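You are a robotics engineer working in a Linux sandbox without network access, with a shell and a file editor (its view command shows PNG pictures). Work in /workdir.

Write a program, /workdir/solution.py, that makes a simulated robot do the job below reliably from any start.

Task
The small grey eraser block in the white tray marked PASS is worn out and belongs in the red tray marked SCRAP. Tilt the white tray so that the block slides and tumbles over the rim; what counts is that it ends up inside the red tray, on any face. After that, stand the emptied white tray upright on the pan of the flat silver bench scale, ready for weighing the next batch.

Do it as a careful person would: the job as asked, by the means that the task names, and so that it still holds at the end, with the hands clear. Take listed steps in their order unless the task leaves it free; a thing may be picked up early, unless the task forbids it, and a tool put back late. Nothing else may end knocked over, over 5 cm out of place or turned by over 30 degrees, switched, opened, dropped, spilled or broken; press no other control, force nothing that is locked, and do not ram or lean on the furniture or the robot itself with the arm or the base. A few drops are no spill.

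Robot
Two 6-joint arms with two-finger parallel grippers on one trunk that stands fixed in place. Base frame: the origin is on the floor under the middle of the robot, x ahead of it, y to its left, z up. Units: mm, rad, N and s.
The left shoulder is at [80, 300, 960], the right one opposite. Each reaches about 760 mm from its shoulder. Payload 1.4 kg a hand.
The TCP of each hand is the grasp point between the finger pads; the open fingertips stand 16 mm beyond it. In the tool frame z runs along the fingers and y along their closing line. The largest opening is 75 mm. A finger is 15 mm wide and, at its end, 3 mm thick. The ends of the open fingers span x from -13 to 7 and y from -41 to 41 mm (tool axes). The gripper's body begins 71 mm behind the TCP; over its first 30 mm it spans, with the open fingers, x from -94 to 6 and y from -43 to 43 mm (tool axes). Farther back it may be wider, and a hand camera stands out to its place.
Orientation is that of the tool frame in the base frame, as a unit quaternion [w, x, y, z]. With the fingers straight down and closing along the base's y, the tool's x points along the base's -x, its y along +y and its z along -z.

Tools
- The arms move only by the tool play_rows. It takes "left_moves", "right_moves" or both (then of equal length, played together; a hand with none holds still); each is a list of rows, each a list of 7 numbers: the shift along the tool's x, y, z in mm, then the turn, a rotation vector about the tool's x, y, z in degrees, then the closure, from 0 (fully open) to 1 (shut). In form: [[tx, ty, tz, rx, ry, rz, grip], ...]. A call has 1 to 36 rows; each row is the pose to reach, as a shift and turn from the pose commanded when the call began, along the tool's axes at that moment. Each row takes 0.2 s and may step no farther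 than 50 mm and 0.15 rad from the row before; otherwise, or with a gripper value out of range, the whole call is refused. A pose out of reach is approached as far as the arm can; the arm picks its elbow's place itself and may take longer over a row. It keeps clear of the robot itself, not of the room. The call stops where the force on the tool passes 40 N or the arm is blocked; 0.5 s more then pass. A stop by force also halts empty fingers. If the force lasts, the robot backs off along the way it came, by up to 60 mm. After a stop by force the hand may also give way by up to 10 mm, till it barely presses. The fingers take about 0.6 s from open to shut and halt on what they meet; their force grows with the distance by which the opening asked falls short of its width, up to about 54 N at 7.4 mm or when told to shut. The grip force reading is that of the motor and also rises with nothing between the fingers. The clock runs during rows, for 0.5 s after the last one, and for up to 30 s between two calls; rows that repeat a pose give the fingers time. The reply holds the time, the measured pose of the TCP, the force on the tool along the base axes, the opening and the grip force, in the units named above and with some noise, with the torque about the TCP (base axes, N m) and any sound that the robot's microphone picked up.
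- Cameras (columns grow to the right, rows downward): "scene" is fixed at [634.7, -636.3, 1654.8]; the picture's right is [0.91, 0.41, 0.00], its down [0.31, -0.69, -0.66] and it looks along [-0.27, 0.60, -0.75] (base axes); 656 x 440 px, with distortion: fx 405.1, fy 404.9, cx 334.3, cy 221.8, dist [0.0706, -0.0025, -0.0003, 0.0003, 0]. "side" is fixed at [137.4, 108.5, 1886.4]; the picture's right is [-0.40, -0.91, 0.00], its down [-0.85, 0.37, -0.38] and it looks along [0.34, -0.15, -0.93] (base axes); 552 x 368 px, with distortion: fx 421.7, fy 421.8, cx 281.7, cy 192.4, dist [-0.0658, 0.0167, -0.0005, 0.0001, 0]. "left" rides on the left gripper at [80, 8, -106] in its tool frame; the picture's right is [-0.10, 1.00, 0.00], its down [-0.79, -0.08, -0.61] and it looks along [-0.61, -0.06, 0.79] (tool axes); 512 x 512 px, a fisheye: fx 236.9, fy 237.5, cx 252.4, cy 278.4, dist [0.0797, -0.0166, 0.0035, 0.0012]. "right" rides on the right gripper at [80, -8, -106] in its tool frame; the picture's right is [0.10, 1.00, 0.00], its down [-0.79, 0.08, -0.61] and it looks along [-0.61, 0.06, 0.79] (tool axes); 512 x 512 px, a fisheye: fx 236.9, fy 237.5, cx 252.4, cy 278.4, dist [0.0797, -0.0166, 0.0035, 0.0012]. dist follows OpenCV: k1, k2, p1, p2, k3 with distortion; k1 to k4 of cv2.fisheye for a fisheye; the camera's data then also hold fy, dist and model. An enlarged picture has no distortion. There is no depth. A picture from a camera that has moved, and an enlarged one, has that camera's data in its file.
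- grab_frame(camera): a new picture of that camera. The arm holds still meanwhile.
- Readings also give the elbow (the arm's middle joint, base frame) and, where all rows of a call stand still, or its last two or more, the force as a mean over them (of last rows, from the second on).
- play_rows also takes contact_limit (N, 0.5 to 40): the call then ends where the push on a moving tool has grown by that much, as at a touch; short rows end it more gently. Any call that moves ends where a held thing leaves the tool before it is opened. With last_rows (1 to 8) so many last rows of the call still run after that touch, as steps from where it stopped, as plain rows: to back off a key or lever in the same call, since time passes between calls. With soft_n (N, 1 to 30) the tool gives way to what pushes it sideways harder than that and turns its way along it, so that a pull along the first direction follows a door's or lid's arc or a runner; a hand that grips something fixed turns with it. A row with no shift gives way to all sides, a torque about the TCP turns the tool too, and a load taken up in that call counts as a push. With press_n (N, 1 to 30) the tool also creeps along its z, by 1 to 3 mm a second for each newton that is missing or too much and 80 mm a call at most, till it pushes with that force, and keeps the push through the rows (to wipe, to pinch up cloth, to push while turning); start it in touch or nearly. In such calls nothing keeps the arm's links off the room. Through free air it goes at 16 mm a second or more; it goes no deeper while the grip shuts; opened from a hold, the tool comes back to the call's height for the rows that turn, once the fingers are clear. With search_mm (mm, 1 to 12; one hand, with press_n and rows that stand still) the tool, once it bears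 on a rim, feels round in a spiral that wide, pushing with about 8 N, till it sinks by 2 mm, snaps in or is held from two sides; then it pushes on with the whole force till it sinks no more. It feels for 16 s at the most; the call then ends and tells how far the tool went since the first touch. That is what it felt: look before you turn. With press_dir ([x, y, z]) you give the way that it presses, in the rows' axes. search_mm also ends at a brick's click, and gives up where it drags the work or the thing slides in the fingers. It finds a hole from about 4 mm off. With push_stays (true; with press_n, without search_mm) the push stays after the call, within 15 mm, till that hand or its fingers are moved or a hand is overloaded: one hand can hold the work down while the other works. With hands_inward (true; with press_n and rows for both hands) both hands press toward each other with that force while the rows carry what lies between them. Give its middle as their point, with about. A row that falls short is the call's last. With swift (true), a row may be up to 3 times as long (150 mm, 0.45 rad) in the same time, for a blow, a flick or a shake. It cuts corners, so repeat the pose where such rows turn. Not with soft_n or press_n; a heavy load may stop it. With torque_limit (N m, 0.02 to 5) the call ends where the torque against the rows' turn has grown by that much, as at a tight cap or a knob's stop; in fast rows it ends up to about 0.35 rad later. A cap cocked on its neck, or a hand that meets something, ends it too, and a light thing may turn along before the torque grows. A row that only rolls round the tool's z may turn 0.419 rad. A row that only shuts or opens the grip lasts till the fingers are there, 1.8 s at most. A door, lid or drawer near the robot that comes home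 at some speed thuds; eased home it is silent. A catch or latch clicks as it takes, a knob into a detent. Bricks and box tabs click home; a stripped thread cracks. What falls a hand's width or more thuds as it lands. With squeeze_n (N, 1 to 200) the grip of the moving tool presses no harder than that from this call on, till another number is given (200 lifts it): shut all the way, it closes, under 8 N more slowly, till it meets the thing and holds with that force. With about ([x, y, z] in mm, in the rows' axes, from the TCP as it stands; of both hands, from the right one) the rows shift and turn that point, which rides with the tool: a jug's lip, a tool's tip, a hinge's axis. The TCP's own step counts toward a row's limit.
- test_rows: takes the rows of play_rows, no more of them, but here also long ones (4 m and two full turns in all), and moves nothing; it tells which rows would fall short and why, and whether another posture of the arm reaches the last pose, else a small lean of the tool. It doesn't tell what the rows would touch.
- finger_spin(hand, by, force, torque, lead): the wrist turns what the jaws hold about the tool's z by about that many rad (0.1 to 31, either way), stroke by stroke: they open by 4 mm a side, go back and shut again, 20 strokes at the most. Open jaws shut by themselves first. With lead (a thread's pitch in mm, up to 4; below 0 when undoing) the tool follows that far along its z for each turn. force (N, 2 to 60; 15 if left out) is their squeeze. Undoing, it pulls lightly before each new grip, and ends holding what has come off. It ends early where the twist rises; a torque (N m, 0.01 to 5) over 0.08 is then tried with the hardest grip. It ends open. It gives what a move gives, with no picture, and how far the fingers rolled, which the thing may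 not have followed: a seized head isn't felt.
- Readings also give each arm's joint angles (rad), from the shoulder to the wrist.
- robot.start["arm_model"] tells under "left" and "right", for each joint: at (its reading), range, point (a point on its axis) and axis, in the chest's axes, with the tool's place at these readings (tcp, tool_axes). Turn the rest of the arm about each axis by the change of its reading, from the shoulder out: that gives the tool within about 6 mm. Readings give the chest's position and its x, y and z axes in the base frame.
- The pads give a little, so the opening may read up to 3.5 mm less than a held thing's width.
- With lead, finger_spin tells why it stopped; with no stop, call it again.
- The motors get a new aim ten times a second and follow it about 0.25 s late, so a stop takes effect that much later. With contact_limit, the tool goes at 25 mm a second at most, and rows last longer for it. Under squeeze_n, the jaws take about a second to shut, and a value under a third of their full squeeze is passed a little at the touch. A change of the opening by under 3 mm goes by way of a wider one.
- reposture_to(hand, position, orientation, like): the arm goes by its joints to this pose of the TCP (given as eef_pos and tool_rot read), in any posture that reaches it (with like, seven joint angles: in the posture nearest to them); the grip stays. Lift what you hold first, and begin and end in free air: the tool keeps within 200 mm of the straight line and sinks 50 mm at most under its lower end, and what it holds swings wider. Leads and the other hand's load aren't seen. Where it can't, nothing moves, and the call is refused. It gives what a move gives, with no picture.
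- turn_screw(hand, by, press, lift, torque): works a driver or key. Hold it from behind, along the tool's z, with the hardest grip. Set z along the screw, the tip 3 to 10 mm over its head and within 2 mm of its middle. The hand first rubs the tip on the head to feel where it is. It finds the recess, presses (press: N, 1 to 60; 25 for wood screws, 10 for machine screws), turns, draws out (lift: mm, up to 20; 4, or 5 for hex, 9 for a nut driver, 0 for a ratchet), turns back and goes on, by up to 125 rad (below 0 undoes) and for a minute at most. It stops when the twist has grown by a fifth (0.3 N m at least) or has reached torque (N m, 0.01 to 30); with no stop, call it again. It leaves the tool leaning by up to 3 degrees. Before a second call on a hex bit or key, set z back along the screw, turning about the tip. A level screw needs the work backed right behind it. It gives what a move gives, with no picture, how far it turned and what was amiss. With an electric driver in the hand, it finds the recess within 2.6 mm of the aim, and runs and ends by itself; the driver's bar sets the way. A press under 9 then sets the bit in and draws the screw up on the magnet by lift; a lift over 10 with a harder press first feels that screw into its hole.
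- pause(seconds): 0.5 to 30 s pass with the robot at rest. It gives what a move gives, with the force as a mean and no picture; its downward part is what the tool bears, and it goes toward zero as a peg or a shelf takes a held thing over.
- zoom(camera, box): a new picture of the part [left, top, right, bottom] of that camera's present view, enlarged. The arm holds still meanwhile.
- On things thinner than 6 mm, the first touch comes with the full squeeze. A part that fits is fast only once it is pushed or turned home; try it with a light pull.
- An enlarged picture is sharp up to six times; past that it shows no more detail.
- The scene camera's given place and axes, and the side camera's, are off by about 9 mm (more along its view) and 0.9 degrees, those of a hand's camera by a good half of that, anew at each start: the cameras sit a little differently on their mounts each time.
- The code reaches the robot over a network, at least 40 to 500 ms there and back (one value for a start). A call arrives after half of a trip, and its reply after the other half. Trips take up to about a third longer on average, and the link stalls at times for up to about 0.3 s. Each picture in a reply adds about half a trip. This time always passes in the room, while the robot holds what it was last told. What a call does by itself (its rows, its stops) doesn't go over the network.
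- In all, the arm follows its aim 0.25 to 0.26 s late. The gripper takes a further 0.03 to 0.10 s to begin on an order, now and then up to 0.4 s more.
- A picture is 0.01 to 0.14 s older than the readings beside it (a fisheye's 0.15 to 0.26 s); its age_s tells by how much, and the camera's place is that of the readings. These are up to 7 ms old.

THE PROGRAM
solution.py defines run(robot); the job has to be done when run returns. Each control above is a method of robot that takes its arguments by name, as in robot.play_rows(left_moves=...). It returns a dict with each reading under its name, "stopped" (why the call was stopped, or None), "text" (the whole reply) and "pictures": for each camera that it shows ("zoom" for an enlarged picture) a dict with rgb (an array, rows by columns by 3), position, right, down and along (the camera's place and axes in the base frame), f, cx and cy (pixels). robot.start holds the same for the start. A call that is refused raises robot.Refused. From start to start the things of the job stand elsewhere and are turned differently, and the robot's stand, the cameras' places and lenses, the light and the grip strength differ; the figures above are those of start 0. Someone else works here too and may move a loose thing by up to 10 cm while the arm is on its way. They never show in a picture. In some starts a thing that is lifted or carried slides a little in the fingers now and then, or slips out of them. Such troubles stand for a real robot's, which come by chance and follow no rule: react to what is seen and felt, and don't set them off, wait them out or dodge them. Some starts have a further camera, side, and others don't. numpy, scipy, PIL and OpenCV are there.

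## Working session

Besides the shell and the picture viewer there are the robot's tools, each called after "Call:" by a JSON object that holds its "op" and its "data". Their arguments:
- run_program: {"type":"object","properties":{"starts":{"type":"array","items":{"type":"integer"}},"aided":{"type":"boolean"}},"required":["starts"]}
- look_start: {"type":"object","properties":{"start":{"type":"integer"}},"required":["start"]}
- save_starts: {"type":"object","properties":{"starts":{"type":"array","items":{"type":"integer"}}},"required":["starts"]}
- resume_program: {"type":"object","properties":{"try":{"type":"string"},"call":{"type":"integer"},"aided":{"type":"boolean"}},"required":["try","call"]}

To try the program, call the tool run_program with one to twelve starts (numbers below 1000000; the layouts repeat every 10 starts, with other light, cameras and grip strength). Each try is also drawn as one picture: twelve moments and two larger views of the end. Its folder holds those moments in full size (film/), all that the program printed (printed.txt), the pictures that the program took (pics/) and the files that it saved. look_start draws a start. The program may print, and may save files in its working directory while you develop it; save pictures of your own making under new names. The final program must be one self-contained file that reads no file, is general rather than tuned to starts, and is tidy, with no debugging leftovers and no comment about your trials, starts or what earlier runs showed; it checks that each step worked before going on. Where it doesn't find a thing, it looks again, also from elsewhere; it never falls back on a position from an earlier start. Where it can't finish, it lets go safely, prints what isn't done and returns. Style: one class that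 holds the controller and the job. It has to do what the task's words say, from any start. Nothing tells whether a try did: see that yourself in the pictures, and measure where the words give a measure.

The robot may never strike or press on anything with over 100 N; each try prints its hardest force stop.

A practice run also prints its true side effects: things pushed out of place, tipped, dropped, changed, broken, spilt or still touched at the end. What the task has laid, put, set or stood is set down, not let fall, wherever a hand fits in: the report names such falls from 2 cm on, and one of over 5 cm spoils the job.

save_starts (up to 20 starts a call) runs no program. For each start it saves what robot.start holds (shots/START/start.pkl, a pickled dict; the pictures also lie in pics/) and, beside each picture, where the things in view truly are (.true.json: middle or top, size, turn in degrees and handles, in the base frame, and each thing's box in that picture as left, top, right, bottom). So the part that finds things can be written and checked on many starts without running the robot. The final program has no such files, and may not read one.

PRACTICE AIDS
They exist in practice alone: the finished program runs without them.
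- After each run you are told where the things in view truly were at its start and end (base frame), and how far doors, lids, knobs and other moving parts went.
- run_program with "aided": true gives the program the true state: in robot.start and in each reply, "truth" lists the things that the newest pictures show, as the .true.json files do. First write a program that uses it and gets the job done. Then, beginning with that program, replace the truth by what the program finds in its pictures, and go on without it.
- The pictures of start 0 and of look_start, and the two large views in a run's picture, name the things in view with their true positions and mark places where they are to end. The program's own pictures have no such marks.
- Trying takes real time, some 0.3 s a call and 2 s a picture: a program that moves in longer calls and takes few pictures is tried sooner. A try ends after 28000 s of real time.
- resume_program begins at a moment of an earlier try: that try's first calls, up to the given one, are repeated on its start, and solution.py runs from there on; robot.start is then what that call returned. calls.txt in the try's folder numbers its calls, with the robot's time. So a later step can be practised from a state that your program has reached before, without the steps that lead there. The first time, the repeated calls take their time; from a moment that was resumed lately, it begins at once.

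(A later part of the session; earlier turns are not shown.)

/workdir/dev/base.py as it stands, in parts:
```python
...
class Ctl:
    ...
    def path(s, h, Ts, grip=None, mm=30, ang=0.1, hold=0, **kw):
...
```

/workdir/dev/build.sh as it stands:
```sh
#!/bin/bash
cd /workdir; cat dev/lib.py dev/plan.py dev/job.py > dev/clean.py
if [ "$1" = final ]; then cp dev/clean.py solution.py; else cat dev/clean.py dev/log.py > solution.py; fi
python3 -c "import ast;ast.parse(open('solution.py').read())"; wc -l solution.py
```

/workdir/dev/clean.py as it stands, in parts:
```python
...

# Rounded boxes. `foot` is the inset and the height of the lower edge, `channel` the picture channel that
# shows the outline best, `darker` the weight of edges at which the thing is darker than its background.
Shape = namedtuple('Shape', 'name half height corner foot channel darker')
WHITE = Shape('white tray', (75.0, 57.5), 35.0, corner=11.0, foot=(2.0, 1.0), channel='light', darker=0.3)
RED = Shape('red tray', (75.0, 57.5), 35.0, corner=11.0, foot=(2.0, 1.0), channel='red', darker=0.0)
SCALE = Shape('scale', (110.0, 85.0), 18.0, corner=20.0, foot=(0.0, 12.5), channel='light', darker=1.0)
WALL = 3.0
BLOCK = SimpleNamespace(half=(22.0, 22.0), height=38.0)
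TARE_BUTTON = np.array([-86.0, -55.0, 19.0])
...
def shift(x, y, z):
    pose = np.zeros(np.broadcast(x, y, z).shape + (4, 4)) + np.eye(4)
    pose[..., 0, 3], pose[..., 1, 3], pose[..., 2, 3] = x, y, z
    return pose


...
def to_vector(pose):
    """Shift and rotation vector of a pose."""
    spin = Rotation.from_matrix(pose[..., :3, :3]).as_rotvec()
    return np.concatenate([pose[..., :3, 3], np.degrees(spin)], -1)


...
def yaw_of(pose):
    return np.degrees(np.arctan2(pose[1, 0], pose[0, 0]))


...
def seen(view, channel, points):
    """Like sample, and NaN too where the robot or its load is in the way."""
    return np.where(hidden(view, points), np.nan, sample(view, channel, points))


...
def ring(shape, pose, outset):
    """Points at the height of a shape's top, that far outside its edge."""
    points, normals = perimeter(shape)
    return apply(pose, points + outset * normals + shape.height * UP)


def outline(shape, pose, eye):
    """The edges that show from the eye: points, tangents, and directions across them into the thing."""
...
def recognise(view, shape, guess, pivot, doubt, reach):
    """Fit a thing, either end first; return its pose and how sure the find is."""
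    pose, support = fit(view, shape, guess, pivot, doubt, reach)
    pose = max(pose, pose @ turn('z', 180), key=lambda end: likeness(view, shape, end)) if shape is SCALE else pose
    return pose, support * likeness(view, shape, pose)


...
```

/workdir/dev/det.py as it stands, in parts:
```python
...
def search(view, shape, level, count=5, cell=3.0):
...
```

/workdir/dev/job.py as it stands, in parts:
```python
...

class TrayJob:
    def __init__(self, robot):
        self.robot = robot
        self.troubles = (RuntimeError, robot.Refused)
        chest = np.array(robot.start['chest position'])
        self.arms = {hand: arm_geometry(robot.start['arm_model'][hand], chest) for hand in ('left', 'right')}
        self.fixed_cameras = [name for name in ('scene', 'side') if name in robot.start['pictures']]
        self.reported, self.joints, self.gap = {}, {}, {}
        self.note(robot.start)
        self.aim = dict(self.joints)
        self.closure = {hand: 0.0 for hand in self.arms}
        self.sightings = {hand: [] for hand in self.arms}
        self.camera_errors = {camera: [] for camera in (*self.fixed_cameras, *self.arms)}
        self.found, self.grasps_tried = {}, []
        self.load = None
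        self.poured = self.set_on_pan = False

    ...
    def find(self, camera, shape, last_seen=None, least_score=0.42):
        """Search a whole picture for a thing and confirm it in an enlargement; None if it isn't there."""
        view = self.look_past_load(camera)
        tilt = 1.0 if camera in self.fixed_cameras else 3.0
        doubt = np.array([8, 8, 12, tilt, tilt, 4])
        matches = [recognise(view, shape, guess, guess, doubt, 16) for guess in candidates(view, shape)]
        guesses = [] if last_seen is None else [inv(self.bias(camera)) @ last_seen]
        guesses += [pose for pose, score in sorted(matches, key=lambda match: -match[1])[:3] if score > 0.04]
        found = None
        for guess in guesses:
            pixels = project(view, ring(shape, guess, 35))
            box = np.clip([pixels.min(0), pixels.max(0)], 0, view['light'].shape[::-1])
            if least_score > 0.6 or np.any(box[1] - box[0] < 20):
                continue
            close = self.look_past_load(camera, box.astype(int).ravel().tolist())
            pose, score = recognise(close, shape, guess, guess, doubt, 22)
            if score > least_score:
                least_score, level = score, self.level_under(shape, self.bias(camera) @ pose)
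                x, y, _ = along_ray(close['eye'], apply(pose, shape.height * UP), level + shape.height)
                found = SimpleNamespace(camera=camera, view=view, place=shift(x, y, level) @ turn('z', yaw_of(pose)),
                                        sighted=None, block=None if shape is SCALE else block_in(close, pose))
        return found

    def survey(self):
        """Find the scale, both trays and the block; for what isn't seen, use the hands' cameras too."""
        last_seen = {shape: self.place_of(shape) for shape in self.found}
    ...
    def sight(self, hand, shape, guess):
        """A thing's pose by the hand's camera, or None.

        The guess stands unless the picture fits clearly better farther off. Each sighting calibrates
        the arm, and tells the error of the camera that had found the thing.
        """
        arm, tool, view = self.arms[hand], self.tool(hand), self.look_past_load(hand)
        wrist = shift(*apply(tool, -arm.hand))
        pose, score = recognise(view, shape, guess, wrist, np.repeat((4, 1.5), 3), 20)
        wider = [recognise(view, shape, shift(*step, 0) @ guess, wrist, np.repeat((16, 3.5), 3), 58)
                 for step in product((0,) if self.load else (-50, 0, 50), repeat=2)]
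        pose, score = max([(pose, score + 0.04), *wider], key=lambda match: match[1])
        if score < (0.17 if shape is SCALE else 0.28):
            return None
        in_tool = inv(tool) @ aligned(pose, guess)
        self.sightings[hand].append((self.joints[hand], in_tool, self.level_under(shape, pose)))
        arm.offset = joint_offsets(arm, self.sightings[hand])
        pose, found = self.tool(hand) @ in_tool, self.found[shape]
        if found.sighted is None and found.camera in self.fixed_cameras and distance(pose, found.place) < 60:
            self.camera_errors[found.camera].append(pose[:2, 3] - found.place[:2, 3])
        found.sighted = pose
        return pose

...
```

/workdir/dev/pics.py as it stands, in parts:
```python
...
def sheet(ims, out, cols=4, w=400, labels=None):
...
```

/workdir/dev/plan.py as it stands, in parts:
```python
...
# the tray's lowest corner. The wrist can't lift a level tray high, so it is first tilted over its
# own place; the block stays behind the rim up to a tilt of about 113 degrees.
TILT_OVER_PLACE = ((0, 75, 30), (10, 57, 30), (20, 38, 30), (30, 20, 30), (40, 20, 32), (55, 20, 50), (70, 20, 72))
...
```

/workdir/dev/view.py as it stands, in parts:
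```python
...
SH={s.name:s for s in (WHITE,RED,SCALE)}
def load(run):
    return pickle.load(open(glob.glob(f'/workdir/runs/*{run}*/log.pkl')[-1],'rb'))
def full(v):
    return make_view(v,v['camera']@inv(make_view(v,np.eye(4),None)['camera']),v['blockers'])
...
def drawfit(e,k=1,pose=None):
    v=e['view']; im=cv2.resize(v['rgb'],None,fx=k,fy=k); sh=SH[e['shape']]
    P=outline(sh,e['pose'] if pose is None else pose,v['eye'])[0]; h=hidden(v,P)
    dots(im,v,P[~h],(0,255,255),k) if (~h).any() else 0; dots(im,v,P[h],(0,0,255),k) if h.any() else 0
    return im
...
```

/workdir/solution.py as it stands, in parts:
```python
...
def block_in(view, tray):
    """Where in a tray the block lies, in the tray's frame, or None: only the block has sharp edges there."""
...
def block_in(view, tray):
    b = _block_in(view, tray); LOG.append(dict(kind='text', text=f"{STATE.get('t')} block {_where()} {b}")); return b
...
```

View /workdir/runs/016_start80/film.png

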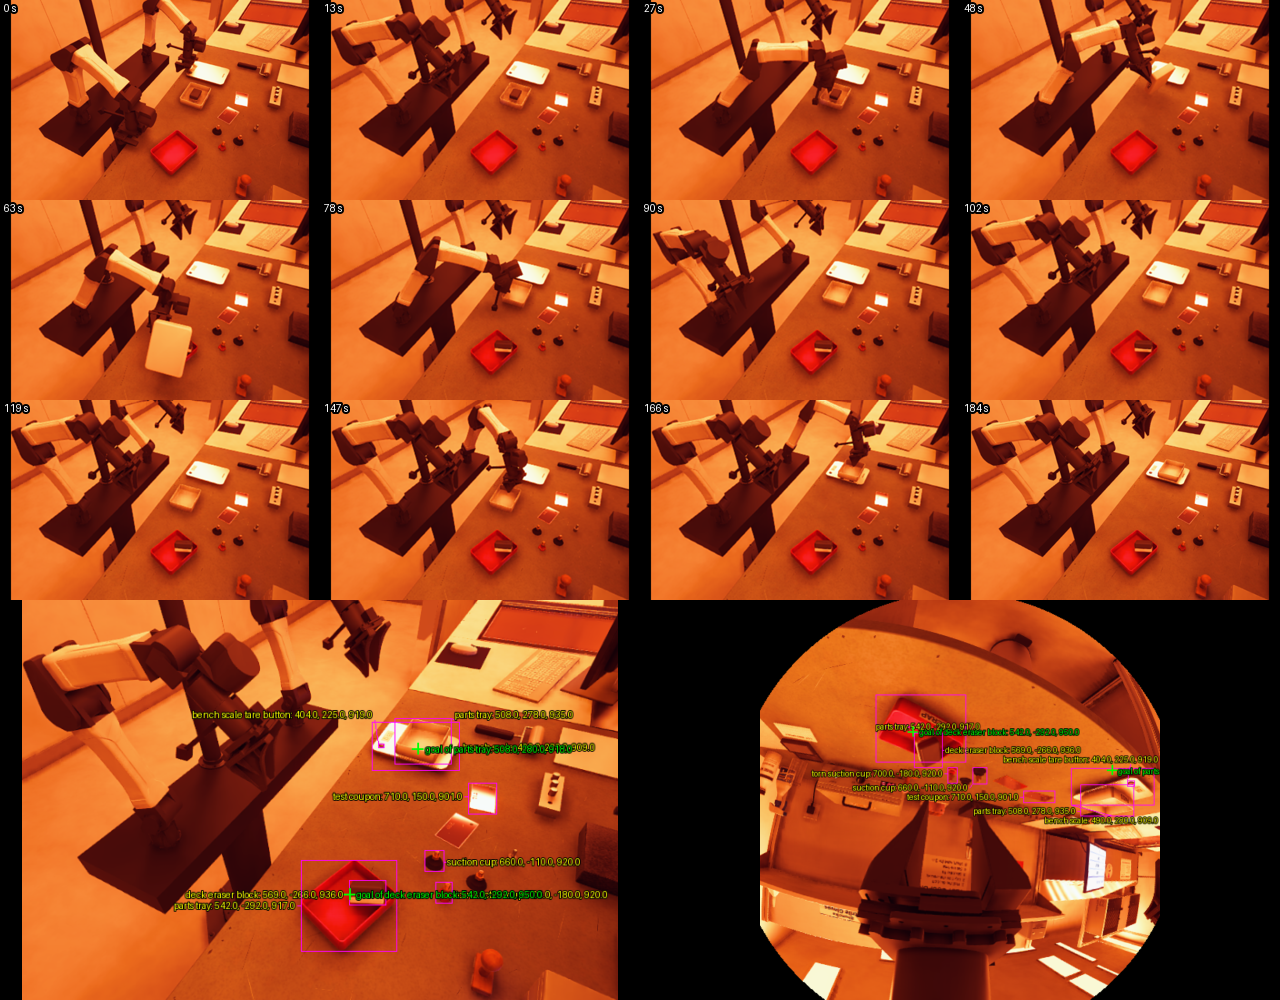

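View /tmp/a.png

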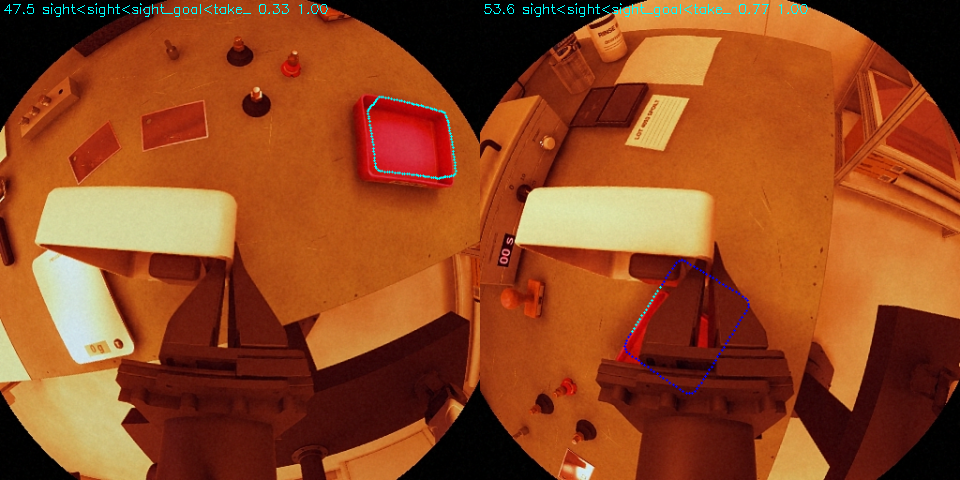

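```bash
cd /workdir && grep "find<survey" runs/016_start80/trace.txt | grep -v "^   pic" | head -24 | cut -c1-200
```

```text
13.2 fit scale find<survey sup 0.55 like 1.00 at [495.3 270.6 894.7] moved [15.3  0.6 -5.3] [-2.3  0.9  0.7]
13.2 fit scale find<survey sup 0.31 like 0.53 at [521.1  38.9 895.3] moved [ 5.1 -0.1 -4.7] [-1.8 -0.3 -2. ]
13.2 fit scale find<survey sup 0.32 like 0.00 at [585.   19.7 898.9] moved [ 6.   4.7 -1.1] [-2.   0.7  0.8]
13.2 fit scale find<survey sup 0.30 like 0.00 at [714.8 656.1 900. ] moved [-2.2 -3.9 -0. ] [-2.7 -0.6 -0.5]
13.2 fit scale find<survey sup 0.23 like 0.07 at [883.4 461.3 912. ] moved [ 7.4 -6.7 12. ] [-0.7 -5.7 -1.1]
13.2 fit scale find<survey sup 0.28 like 0.03 at [ 570.9 -374.6  898.5] moved [ 6.9  0.4 -1.5] [-2.3  2.  -3.6]
13.2 fit scale find<survey sup 0.78 like 1.00 at [495.5 271.  894.2] moved [ 0.2  0.4 -0.5] [ 0.1 -0.9  0.1]
13.2 fit red tray find<survey sup 0.22 like 0.00 at [501.   43.9 901.2] moved [-3.  -1.1  1.2] [-0.3 -1.7 -0. ]
13.2 fit red tray find<survey sup 0.42 like 1.00 at [ 569.6 -344.5  902.2] moved [-0.4  3.5  2.2] [-0.5 -2.9 -0.6]
13.2 fit red tray find<survey sup 0.03 like 0.00 at [730.2 633.6 914.6] moved [-1.8  3.6 14.6] [ 0.9 -1.5 -0.3]
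13.2 fit red tray find<survey sup 0.13 like 0.00 at [815.2 433.9 908.7] moved [ 2.2 -1.1  8.7] [-1.   0.5  0.8]
13.2 fit red tray find<survey sup 0.06 like 0.00 at [ 660.7 -211.1  904. ] moved [-2.3 -4.1  4. ] [ 1.1 -0.2  0.4]
13.2 fit red tray find<survey sup 0.06 like 0.00 at [434.2 264.  913.5] moved [ 8.2 -3.  13.5] [-0.   1.1  0.9]
13.2 fit red tray find<survey sup 0.59 like 1.00 at [ 570.2 -341.7  904.2] moved [0.6 2.8 2. ] [-0.   0.7 -2.6]
13.2 block find<survey None
13.2 fit white tray find<survey sup 0.41 like 0.81 at [506.5  41.6 904.9] moved [-0.5  5.6  4.9] [-1.8 -0.3 -1.9]
13.2 fit white tray find<survey sup 0.24 like 0.00 at [ 574.9 -335.9  902.8] moved [1.9 0.1 2.8] [-1.5  1.4 -1.9]
13.2 fit white tray find<survey sup 0.20 like 1.00 at [730.8 625.8 900.2] moved [ 1.8 -4.2  0.2] [-1.7  2.6  2.1]
13.2 fit white tray find<survey sup 0.22 like 0.00 at [891.1  63.  899.3] moved [ 0.1 -3.  -0.7] [-2.3  1.8 -0.6]
13.2 fit white tray find<survey sup 0.27 like 0.98 at [420.2 269.7 905.6] moved [-5.8  2.7  5.6] [-2.5  0.3  0.8]
13.2 fit white tray find<survey sup 0.20 like 0.00 at [ 526.1 -259.   899.3] moved [-1.9 -1.  -0.7] [-0.7  0.2 -1.6]
13.2 fit white tray find<survey sup 0.87 like 1.00 at [507.2  41.3 903.6] moved [ 0.7 -0.3 -1.3] [-0.1  0.2 -0.4]
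13.2 block find<survey [-15.6 -16.6]
93.5 fit scale find<survey sup 0.56 like 1.00 at [495.5 270.3 895.1] moved [15.5  0.3 -4.9] [-2.4  0.9  0.6]
```

```bash
cd /workdir && cat > /tmp/r1.py <<'EOF'
import sys
sys.argv=['x']
src=open('/workdir/dev/view.py').read().split("if __name__")[0]
exec(src)
import os,re
ims=[];labs=[]
for d in sorted(glob.glob('/workdir/runs/01[345]_start*')):
    if not os.path.exists(d+'/log.pkl'): continue
    L=pickle.load(open(d+'/log.pkl','rb'))['log']
    E=[e for e in L if e['kind']=='fit' and e['shape']=='red tray' and e['where'].startswith('sight')]
    out=[]
    for e in E:
        v=full(e['view']); P=outline(RED,e['pose'],v['eye'])[0]
        vis=np.isfinite(seen(v,'red',P))
        out.append(f"t{e['t']} vis {vis.sum()}/{len(P)} sup {e['support']:.2f} mv {np.round(e['pose'][:3,3]-e['guess'][:3,3])}")
    print(os.path.basename(d),' | '.join(out))
    if E: ims.append(drawfit(E[-1])); labs.append(os.path.basename(d))
sheet(ims[:20],'/tmp/a.png',cols=5,w=390,labels=labs[:20])
EOF
OMP_NUM_THREADS=1 python3 /tmp/r1.py
```

```text
013_start44 t186.9 vis 118/118 sup 0.81 mv [-0. -0. -3.] | t191.2 vis 15/102 sup 0.89 mv [-3. -8. -1.]
013_start47 t40.8 vis 118/118 sup 0.66 mv [ 1. -0. -2.] | t46.0 vis 13/102 sup 0.90 mv [-1. -4.  1.]
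013_start55 t37.7 vis 118/118 sup 0.75 mv [ 0. -9.  8.] | t42.9 vis 18/102 sup 0.86 mv [-3. -1. -1.]
014_start56 t34.0 vis 118/118 sup 0.74 mv [ 5. -4. 13.] | t37.8 vis 13/102 sup 0.86 mv [-4.  1. -2.]
014_start57 t43.3 vis 118/118 sup 0.67 mv [-1.  6. -2.] | t48.8 vis 15/102 sup 0.88 mv [-3. -2. -0.]
014_start58 t45.0 vis 118/118 sup 0.75 mv [ 1. -1. -0.] | t50.0 vis 16/102 sup 0.82 mv [-3. -6. -0.]
014_start59 t37.8 vis 118/118 sup 0.82 mv [ 2. 14. -5.] | t43.3 vis 15/102 sup 0.87 mv [-0. -8. -1.]
014_start60 t81.0 vis 118/118 sup 0.63 mv [-11. -10.  -7.] | t86.5 vis 19/102 sup 0.82 mv [-6. -4. -1.]
014_start62 t38.3 vis 118/118 sup 0.62 mv [-3. -5. -7.] | t42.8 vis 15/102 sup 0.88 mv [-1. -7.  0.]
014_start63 t37.8 vis 118/118 sup 0.67 mv [7. 3. 1.] | t42.0 vis 13/102 sup 0.75 mv [-20. -11.  -7.] | t45.0 vis 15/102 sup 0.84 mv [1. 2. 0.]
014_start64 t83.7 vis 83/118 sup 0.71 mv [-5. -1.  7.] | t88.4 vis 15/102 sup 0.90 mv [-5. -2. -2.]
014_start65 t73.8 vis 118/118 sup 0.72 mv [-6.  1.  2.] | t79.1 vis 19/102 sup 0.80 mv [-2. -3. -0.]
015_start66 t36.8 vis 118/118 sup 0.82 mv [ 5. -6.  2.] | t40.8 vis 13/102 sup 0.91 mv [-2. -3. -0.]
015_start67 t47.0 vis 118/118 sup 0.67 mv [ 4.  1. 11.] | t52.7 vis 16/102 sup 0.89 mv [-2. -2. -0.]
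015_start68 t41.6 vis 118/118 sup 0.76 mv [-4. -3.  2.] | t46.0 vis 17/102 sup 0.89 mv [ -8. -10.  -1.]
015_start69 t37.9 vis 118/118 sup 0.80 mv [-2.  8. -4.] | t42.7 vis 11/102 sup 0.00 mv [0. 0. 0.]
015_start70 t46.2 vis 118/118 sup 0.62 mv [-20.  -7.  -6.] | t51.9 vis 16/102 sup 0.86 mv [  3. -10.   3.]
015_start72 t47.9 vis 115/118 sup 0.54 mv [ -2. -16.   5.] | t53.3 vis 14/102 sup 0.91 mv [-2.  0. -1.]
015_start73 t44.0 vis 118/118 sup 0.78 mv [ 5. -4.  7.] | t48.1 vis 11/102 sup 0.00 mv [0. 0. 0.]
015_start74 t87.2 vis 118/118 sup 0.79 mv [6. 1. 0.] | t91.5 vis 13/102 sup 0.89 mv [-5. -1. -2.]
015_start75 t41.4 vis 118/118 sup 0.77 mv [5. 8. 8.] | t46.3 vis 16/102 sup 0.88 mv [-2. -0. -0.]
```

View /tmp/a.png

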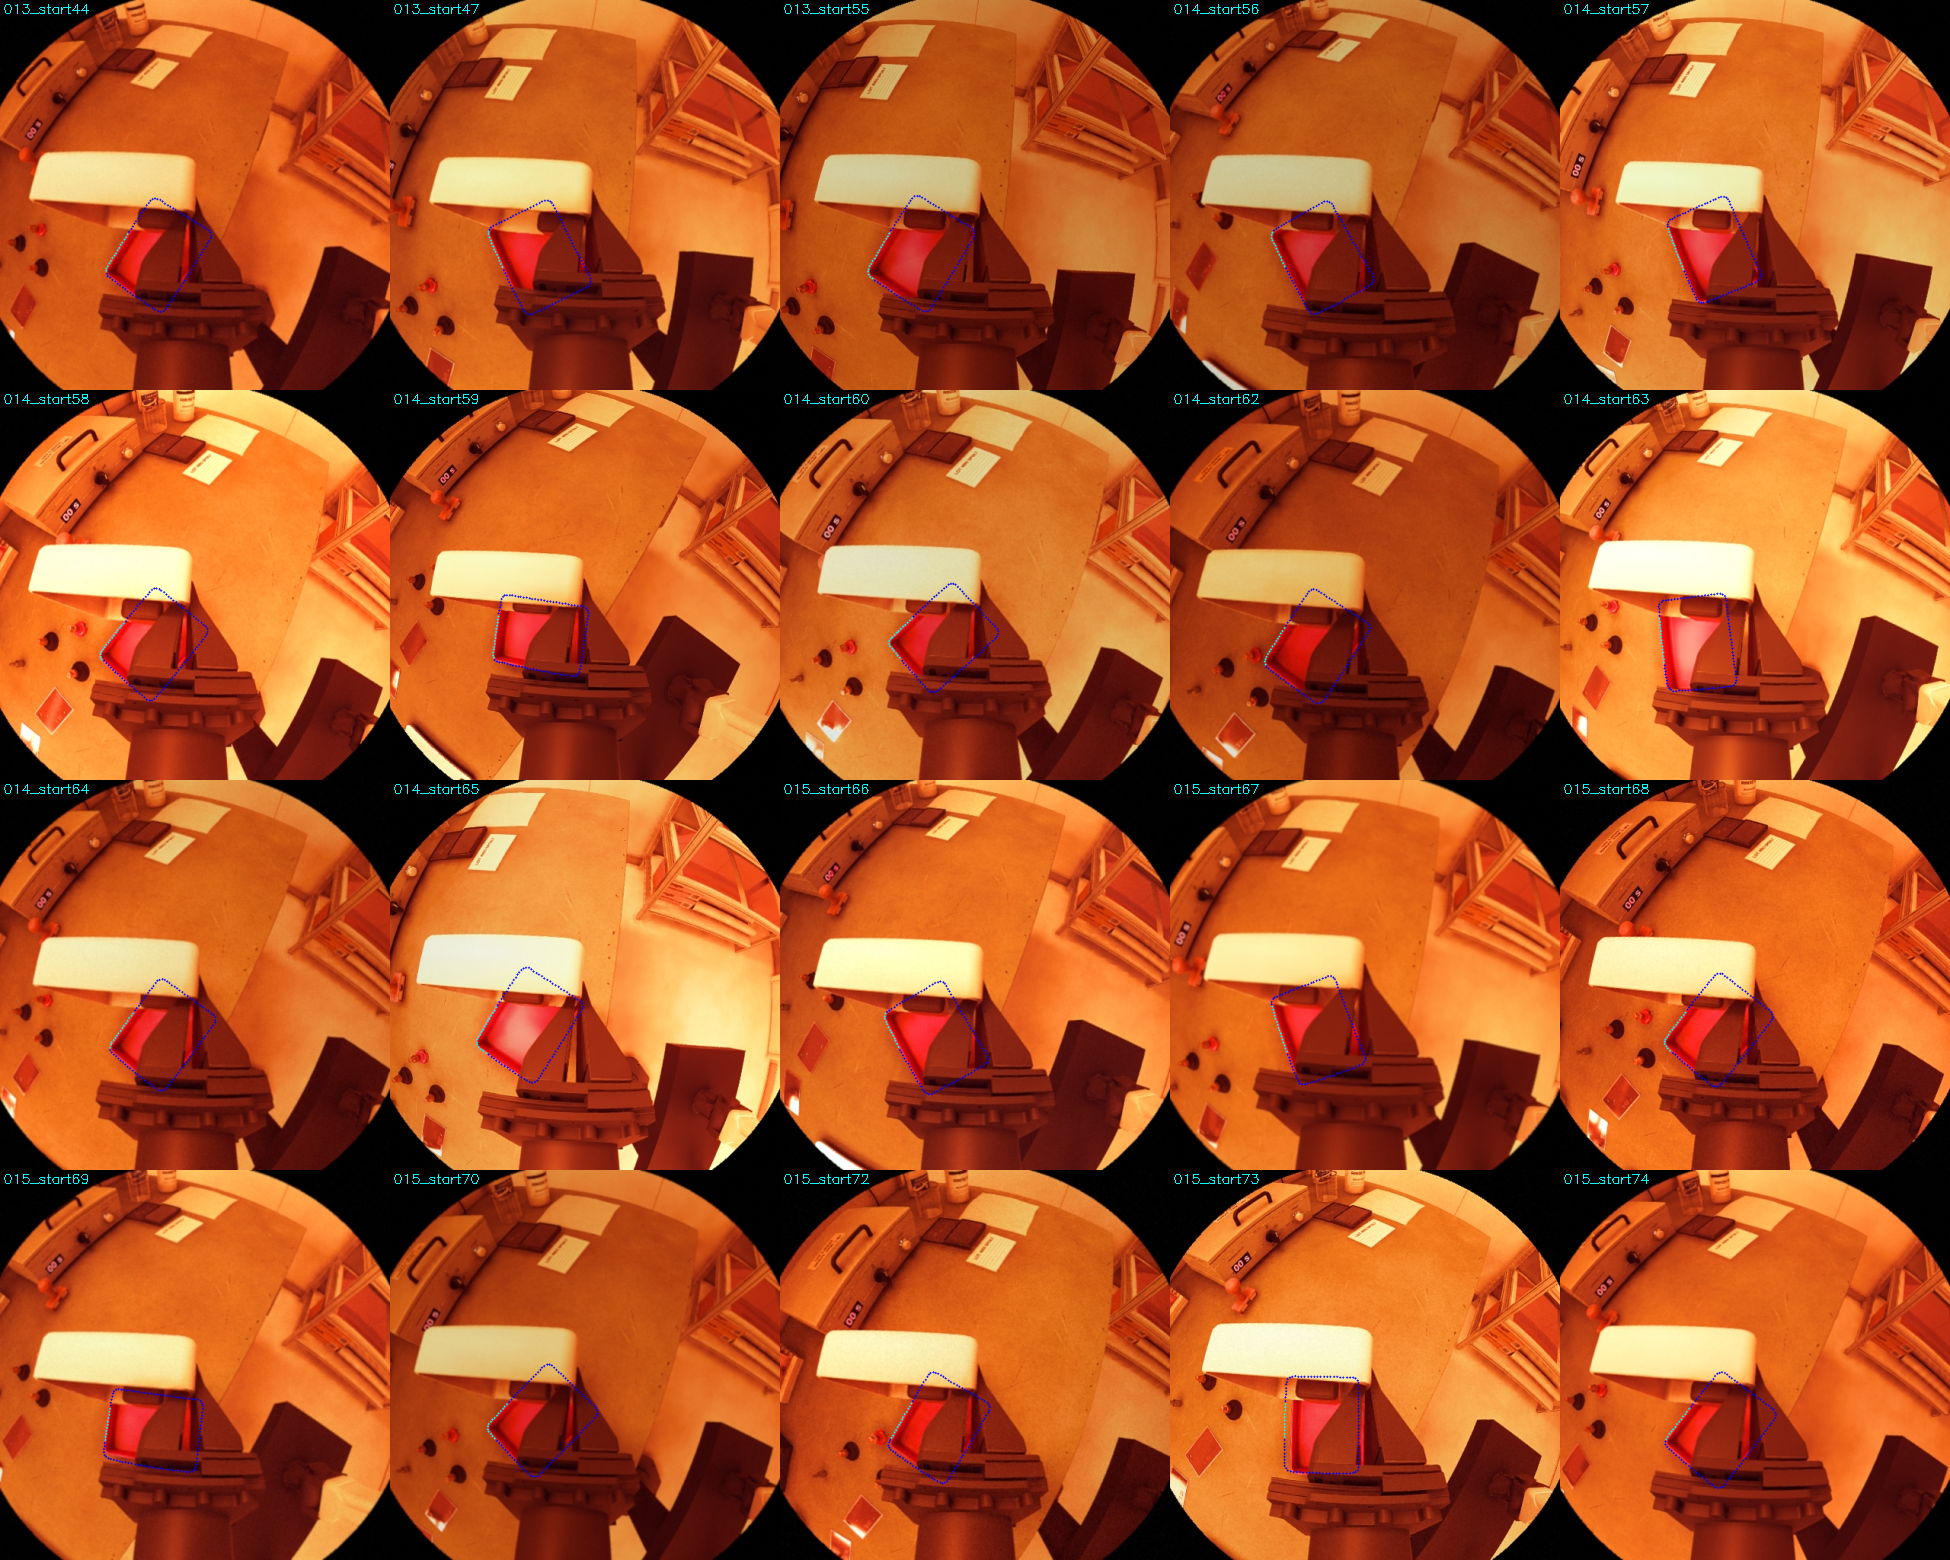

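```bash
cd /workdir && cat > /tmp/r2.py <<'EOF'
import sys
sys.argv=['x']
src=open('/workdir/dev/view.py').read().split("if __name__")[0]
exec(src)
import os,re
for d in sorted(glob.glob('/workdir/runs/01[3456]_start*')):
    if not os.path.exists(d+'/log.pkl'): continue
    L=pickle.load(open(d+'/log.pkl','rb'))['log']
    out=[]
    for i,e in enumerate(L):
        if e['kind']=='fit' and e['where'].startswith('sight'):
            v=full(e['view']); sh=SH[e['shape']]
            shown=np.isfinite(seen(v,'light',ring(sh,e['guess'],0))).mean()
            nar=re.search(r'narrow (\S+)',L[i+1]['text']).group(1)
            wide='W' if e['reach']>30 else ''
            out.append(f"{e['shape'][0]}{shown:.2f}:{e['support']*e['like']:.2f}"+(f"W({nar},{norm(e['pose'][:2,3]-e['guess'][:2,3]):.0f})" if wide else ''))
    print(os.path.basename(d)[-2:],' '.join(out))
EOF
OMP_NUM_THREADS=1 python3 /tmp/r2.py
```

```text
44 w1.00:0.62 w0.99:0.64W(0.60,1) w1.00:0.65 w0.96:0.61W(0.57,4) w1.00:0.54 w1.00:0.48 w1.00:0.64 w0.93:0.59 r1.00:0.81 r0.15:0.89W(0.79,8) w1.00:0.61 w1.00:0.56 s0.42:0.32
47 w1.00:0.68W(0.51,10) w0.94:0.55 r1.00:0.66 r0.13:0.90 w1.00:0.52W(0.36,18) w1.00:0.55 s0.42:0.30 w1.00:0.42 w1.00:0.49 s0.49:0.27
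55 w1.00:0.71 w0.94:0.57 r1.00:0.75 r0.19:0.86 w1.00:0.52 w0.98:0.54 s0.40:0.27
56 w1.00:0.67W(0.53,24) w0.94:0.58 r1.00:0.74 r0.13:0.86 w1.00:0.55W(0.49,19) w0.96:0.53 s0.33:0.29
57 w1.00:0.70 w0.94:0.59 r1.00:0.67 r0.15:0.88 w1.00:0.68W(0.36,31) w0.97:0.67W(0.46,35) w0.97:0.63W(0.44,29) w0.93:0.73 s0.28:0.41
58 w1.00:0.57W(0.37,33) w0.94:0.54 r1.00:0.75 r0.16:0.82 w1.00:0.64W(0.22,38) w0.95:0.63W(0.29,58) w1.00:0.61W(0.31,32) w0.95:0.56 s0.34:0.17 w1.00:0.60 w0.98:0.60 s0.25:0.26
59 w1.00:0.71 w0.93:0.56 r1.00:0.82W(0.77,15) r0.16:0.87W(0.81,8) w0.99:0.65 w0.93:0.66 s0.32:0.36
60 w1.00:0.61 w0.94:0.50 w1.00:0.67W(0.62,2) w0.94:0.51 r1.00:0.63 r0.19:0.82 w1.00:0.65W(0.45,23) w0.95:0.71W(0.23,48) w0.99:0.62 w0.92:0.64 s0.25:0.87
62 w1.00:0.62 w0.93:0.57 r1.00:0.62 r0.16:0.88 w1.00:0.74 w0.94:0.69 s0.30:0.38W(0.74,10)
63 w1.00:0.51W(0.18,37) w0.94:0.52 r1.00:0.67W(0.55,7) r0.14:0.75W(0.02,23) r0.15:0.84 w1.00:0.54 w0.95:0.66 s0.18:0.40W(0.71,15)
64 w1.00:0.57 w0.98:0.62 w1.00:0.60 w0.95:0.57 r0.70:0.71 r0.15:0.90 w1.00:0.62 w0.98:0.61 s0.16:0.81W(0.67,12)
65 w1.00:0.52W(0.50,19) w0.94:0.44 w1.00:0.64 w0.94:0.50 r1.00:0.72 r0.20:0.80 w1.00:0.63 w0.97:0.60 s0.27:0.32
66 w1.00:0.69W(0.49,21) w0.94:0.51 r1.00:0.82 r0.12:0.91 w1.00:0.63W(0.28,26) w0.97:0.77W(0.18,64) w1.00:0.69 w0.94:0.71 s0.30:0.39
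67 w1.00:0.60 w0.93:0.43 r1.00:0.67W(0.63,4) r0.16:0.89 w1.00:0.75W(0.37,48) w0.96:0.63 w1.00:0.59W(0.33,32) w0.97:0.57 s0.21:0.83W(0.84,13)
68 w1.00:0.62 w0.93:0.54 r1.00:0.76W(0.68,5) r0.18:0.89 w1.00:0.65W(0.38,15) w0.94:0.66 s0.24:0.30W(0.47,11)
69 w1.00:0.65 w0.94:0.45 r1.00:0.80 r0.11:0.00 w0.97:0.75 w0.93:0.59W(0.17,89) w1.00:0.65 w0.97:0.63 s0.23:0.31
70 w1.00:0.61W(0.20,31) w0.94:0.54 r0.95:0.62W(0.55,21) r0.17:0.86 w1.00:0.71 w0.94:0.65 s0.32:0.35
72 w1.00:0.51W(0.31,43) w0.94:0.53 r1.00:0.54 r0.14:0.91 w1.00:0.59W(0.37,29) w0.94:0.55 s0.21:0.32W(0.56,16)
73 w1.00:0.69W(0.19,20) w0.94:0.61 r1.00:0.78 r0.11:0.00 w0.97:0.57W(0.51,19) w0.92:0.62 s0.32:0.38
74 w1.00:0.68 w0.95:0.62 w1.00:0.64 w0.95:0.62 r1.00:0.79W(0.73,6) r0.14:0.89 w1.00:0.65 w0.95:0.59 s0.16:0.43
75 w1.00:0.62 w0.94:0.54 r1.00:0.77 r0.16:0.88 w1.00:0.56W(0.48,13) w0.97:0.56 s0.20:0.33
76 w1.00:0.67 w0.94:0.59 r1.00:0.82 r0.14:0.88 w1.00:0.59W(0.52,11) w0.98:0.48 s0.43:0.16W(0.06,49) w1.00:0.54 w0.97:0.48 s0.45:0.16W(0.06,41) w1.00:0.61W(0.29,36) w0.98:0.60 s0.28:0.25W(0.15,45) w1.00:0.70W(0.36,27) w0.97:0.55 s0.17:0.36
80 w1.00:0.67W(0.21,34) w0.94:0.61 r0.67:0.33W(0.01,46) r0.16:0.77W(0.04,25) w1.00:0.71 w0.95:0.72W(0.14,67) w0.98:0.69 w0.92:0.69 s0.32:0.38
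84 w1.00:0.70W(0.58,25) w0.97:0.60 w1.00:0.69 w0.93:0.66 r1.00:0.82W(0.54,2) r0.12:0.91 w1.00:0.69 w0.96:0.64 s0.21:0.44
```

```bash
cd /workdir && for d in runs/01[3456]_start*; do echo -n "${d: -2}: "; grep " block find<survey" $d/trace.txt | awk '{$2="";$3=""; printf "%s;", $0}' | sed 's/None//g; s/  */ /g' | tr ';' '\n' | grep '\[' | tr '\n' ' '; echo; done
```

```text
44: 9.7 [ 14.6 -10.4] 60.1 [ 13.3 -10.9] 111.7 [ 14.5 -11.2] 156.4 [ 7.4 -12.8] 224.1 [ 3.9 -6.2] 264.1 [ 4.8 -6.1] 
47: 9.6 [4.8 8.7] 79.1 [11.6 24. ] 116.5 [11.8 24. ] 156.8 [ 8.7 24. ] 
55: 9.3 [4.1 8. ] 74.8 [-4.7 15.4] 112.0 [-5.8 15.4] 
56: 5.2 [ 6.1 -0.8] 68.5 [ 4.7 -6.6] 105.7 [ 4.7 -6.6] 
57: 9.9 [ 2.1 -1. ] 83.8 [ 7.5 -3.8] 109.4 [ 7.5 -4. ] 155.5 [ 7.9 -3.8] 
58: 10.3 [-10.3 12.8] 84.5 [-6.2 5.2] 111.5 [-6.2 5.2] 169.3 [-6.2 5.2] 219.1 [-6.3 5.2] 
59: 5.7 [ 2.9 -0.1] 78.8 [-15.5 4.3] 120.7 [-16.5 4.2] 
60: 9.8 [ 10.9 -10.4] 49.0 [ 10.7 -11.3] 121.1 [12.8 -7.1] 143.6 [12.6 -8.1] 188.5 [12.6 -8.1] 
62: 9.3 [ 12.2 -11.9] 74.5 [ 5.4 -2.8] 114.9 [ 5.4 -2.4] 
63: 9.2 [-1.9 11. ] 75.2 [-16.2 28.6] 114.4 [-16.3 28.6] 
64: 9.8 [ 8.1 -0. ] 51.9 [13.1 0.4] 123.7 [-8.5 8.5] 170.0 [-8.4 8.5] 
65: 9.6 [ 4.7 -0.2] 43.6 [ 3.8 -2.6] 114.7 [6. 1.8] 158.7 [6.3 3.3] 
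66: 5.2 [-7.5 -8.9] 5.2 [14.6 -5.5] 71.5 [ -7.7 -10.1] 71.5 [-7.7 -8.9] 96.9 [ -7.8 -10. ] 141.4 [ -7.8 -10. ] 141.4 [-7.7 -9.9] 
67: 10.2 [3.4 4.4] 87.8 [-2.3 6.7] 117.4 [-2.1 6.6] 171.2 [-2.2 6.6] 
68: 9.2 [10.5 1. ] 79.0 [-5.4 9. ] 123.7 [-5.3 9.1] 
69: 5.5 [6.3 0.7] 76.5 [-3. 11.8] 100.1 [-12.2 11.8] 148.0 [-2. 11.9] 
70: 10.1 [-0.3 -1.6] 86.7 [-12.5 -2.5] 142.5 [-11.7 -3.1] 
72: 10.2 [11.5 -5.1] 89.1 [ 8.2 -7.6] 143.4 [ 8.1 -7.6] 
73: 9.5 [-3. 9.6] 82.0 [-11.2 6.2] 127.2 [-11.3 6.1] 
74: 9.4 [12.3 -6.4] 55.4 [4.1 2.4] 124.6 [ 5.2 -7.6] 179.5 [ 6. -7.5] 
75: 9.5 [-0.9 12.4] 78.4 [-5.4 -2.3] 122.6 [-5.9 -4.5] 
76: 8.8 [ 18.4 -17.6] 85.5 [-7.2 -4.7] 143.5 [-14.1 -6.4] 196.0 [-7. -4.6] 248.7 [-30.9 19.9] 278.9 [-35.8 20.8] 306.4 [-35.5 21.1] 335.3 [-36.1 20.7] 363.7 [-35.4 21.3] 413.4 [-34.3 19.9] 
80: 13.2 [-15.6 -16.6] 93.5 [-13.3 -35.7] 124.2 [-17.6 -38.7] 176.5 [-16.3 -38.1] 
84: 13.1 [-15.8 -20.3] 65.3 [ -3.2 -25.8] 136.8 [-32.4 -32.6] 188.1 [-33.1 -31.8] 
```

```bash
cd /workdir && cat > /tmp/r3.py <<'EOF'
import sys
sys.argv=['x']
src=open('/workdir/dev/view.py').read().split("if __name__")[0]
exec(src)
L=load('016_start80')['log']
e=[e for e in L if e['kind']=='fit' and e['shape']=='red tray' and e['where'].startswith('sight')][0]
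v=full(e['view'])
for step in product((-50,0,50),repeat=2):
    p,s=recognise(v,RED,shift(*step,0)@e['guess'],e['pivot'],np.repeat((16,3.5),3),58)
    print(step,round(s,2),p[:3,3],yaw_of(p),to_vector(p)[3:])
EOF
OMP_NUM_THREADS=1 python3 /tmp/r3.py
```

```text
(-50, -50) 0.14 [ 484.8 -397.2  893.8] 71.34782876039804 [ 1.7  0.2 71.4]
(-50, 0) 0.48 [ 524.4 -307.6  889.7] 68.916384622767 [ 0.1 -7.8 68.6]
(-50, 50) 0.63 [ 524.6 -296.   895.8] 66.29938954185046 [-0.3 -4.4 66.2]
(0, -50) 0.0 [ 596.6 -412.3  923.6] 75.45876992214153 [-2.7 -0.7 75.5]
(0, 0) 0.33 [ 530.2 -349.   856.7] 67.29802279139774 [ 3.  -3.7 67.3]
(0, 50) 0.62 [ 524.9 -298.   898.8] 66.0608185307971 [-0.4 -3.9 66. ]
(50, -50) 0.0 [ 604.4 -416.6  901.4] 72.95666796526183 [ 0.   0.9 73. ]
(50, 0) 0.0 [ 632.2 -345.7  896.2] 75.31044339672688 [ 0.4 -0.8 75.3]
(50, 50) 0.0 [ 618.1 -333.7  922.5] 72.706908790821 [-2.9  1.  72.7]
```

```bash
cd /workdir && python3 - <<'EOF'
p='dev/lib.py'; s=open(p).read()
old=s[s.index("# Rounded boxes."):s.index("WALL = 3.0")]
new='''# Rounded boxes. `foot` is the inset and the height of the lower edge, `channel` the picture channel that
# shows the outline best, `darker` the weight of edges at which the thing is darker than its background,
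# and `sure` the least score at which a sighting by a hand's camera is believed.
Shape = namedtuple('Shape', 'name half height corner foot channel darker sure')
WHITE = Shape('white tray', (75.0, 57.5), 35.0, corner=11.0, foot=(2.0, 1.0), channel='light', darker=0.3, sure=0.3)
RED = Shape('red tray', (75.0, 57.5), 35.0, corner=11.0, foot=(2.0, 1.0), channel='red', darker=0.0, sure=0.45)
SCALE = Shape('scale', (110.0, 85.0), 18.0, corner=20.0, foot=(0.0, 12.5), channel='light', darker=1.0, sure=0.17)
'''
s=s.replace(old,new); open(p,'w').write(s)
p='dev/job.py'; s=open(p).read()
old='''        wider = [recognise(view, shape, shift(*step, 0) @ guess, wrist, np.repeat((16, 3.5), 3), 58)
                 for step in product((0,) if self.load else (-50, 0, 50), repeat=2)]
        pose, score = max([(pose, score + 0.04), *wider], key=lambda match: match[1])
        if score < (0.17 if shape is SCALE else 0.28):
'''
new='''        mostly_shown = np.isfinite(seen(view, shape.channel, ring(shape, guess, 0))).mean() > 0.55
        wider = [recognise(view, shape, shift(*step, 0) @ guess, wrist, np.repeat((16, 3.5), 3), 58)
                 for step in product((-50, 0, 50) if mostly_shown else (0,), repeat=2)]
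        pose, score = max([(pose, score + 0.04), *wider], key=lambda match: match[1])
        if score < shape.sure:
'''
assert old in s
s=s.replace(old,new); open(p,'w').write(s)
EOF
grep -n "fixed_cameras = \[\]" dev/*.py solution.py; dev/build.sh; grep -n "fixed_cameras = \[\]" solution.py; awk 'length>120' dev/clean.py; python3 -m pyflakes dev/clean.py 2>&1 | head
```

```text
solution.py:1066:    job = TrayJob(Proxy(robot)); job.fixed_cameras = []; t0 = _time.process_time()
1076 solution.py
python3.13: No module named pyflakes
```

```bash
cd /workdir && python3 - <<'EOF'
p='dev/job.py'; s=open(p).read()
old='''            if least_score > 0.6 or np.any(box[1] - box[0] < 20):
                continue
'''
new='''            if np.any(box[1] - box[0] < 20):
                continue
'''
assert old in s; s=s.replace(old,new)
old='''                                        sighted=None, block=None if shape is SCALE else block_in(close, pose))
        return found
'''
new='''                                        sighted=None, block=None if shape is SCALE else block_in(close, pose))
            if score > 0.6:
                break
        return found
'''
assert old in s; s=s.replace(old,new)
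old='''        self.troubles = (RuntimeError, robot.Refused)
'''
new='''        self.troubles = (RuntimeError, ValueError, robot.Refused)
'''
assert old in s; s=s.replace(old,new)
old='''class TrayJob:
    def __init__'''
new='''class TrayJob:
    """Works in rounds: look at the bench, take the step that is due, and after any trouble look again."""

    def __init__'''
assert old in s; s=s.replace(old,new)
open(p,'w').write(s)
p='dev/plan.py'; s=open(p).read()
old='''# own place; the block stays behind the rim up to a tilt of about 113 degrees.'''
new='''# own place; the wall holds the block back until the last stage.'''
assert old in s; s=s.replace(old,new); open(p,'w').write(s)
EOF
dev/build.sh final; grep -n "fixed_cameras = \[\]" solution.py; awk 'length>120' solution.py
python3 - <<'EOF'
import ast,re
s=open('/workdir/solution.py').read(); t=ast.parse(s)
names=[n.name for n in ast.walk(t) if isinstance(n,(ast.FunctionDef,ast.ClassDef))]
names+=[x.id for n in t.body if isinstance(n,ast.Assign) for tt in n.targets for x in ast.walk(tt) if isinstance(x,ast.Name)]
names+=[a.asname or a.name for n in t.body if isinstance(n,(ast.Import,ast.ImportFrom)) for a in n.names]
print([n for n in names if len(re.findall(r'\b'+n+r'\b',s))<2])
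EOF
grep -n "#" solution.py | grep -v -- "-----" ; grep -n "open(\|truth\|pickle" solution.py
```

```text
1019 solution.py
['__init__']
21:# Rounded boxes. `foot` is the inset and the height of the lower edge, `channel` the picture channel that
22:# shows the outline best, `darker` the weight of edges at which the thing is darker than its background,
23:# and `sure` the least score at which a sighting by a hand's camera is believed.
40:# Postures of the left arm, mirrored for the right: out of the cameras' way, and for looking around.
113:# Joints: azimuth, shoulder, elbow, wrist pitch, wrist swing, roll. `arm.offset` is what the
114:# true angles differ by from those that the motors report.
481:# Stages of the pour: tilt, how far the low rim lies ahead of the place's middle, and the height of
482:# the tray's lowest corner. The wrist can't lift a level tray high, so it is first tilted over its
483:# own place; the wall holds the block back until the last stage.
486:# Pinches as (inset, lean); leaning farther reaches farther, but brings the hand's camera down to the bench.
```

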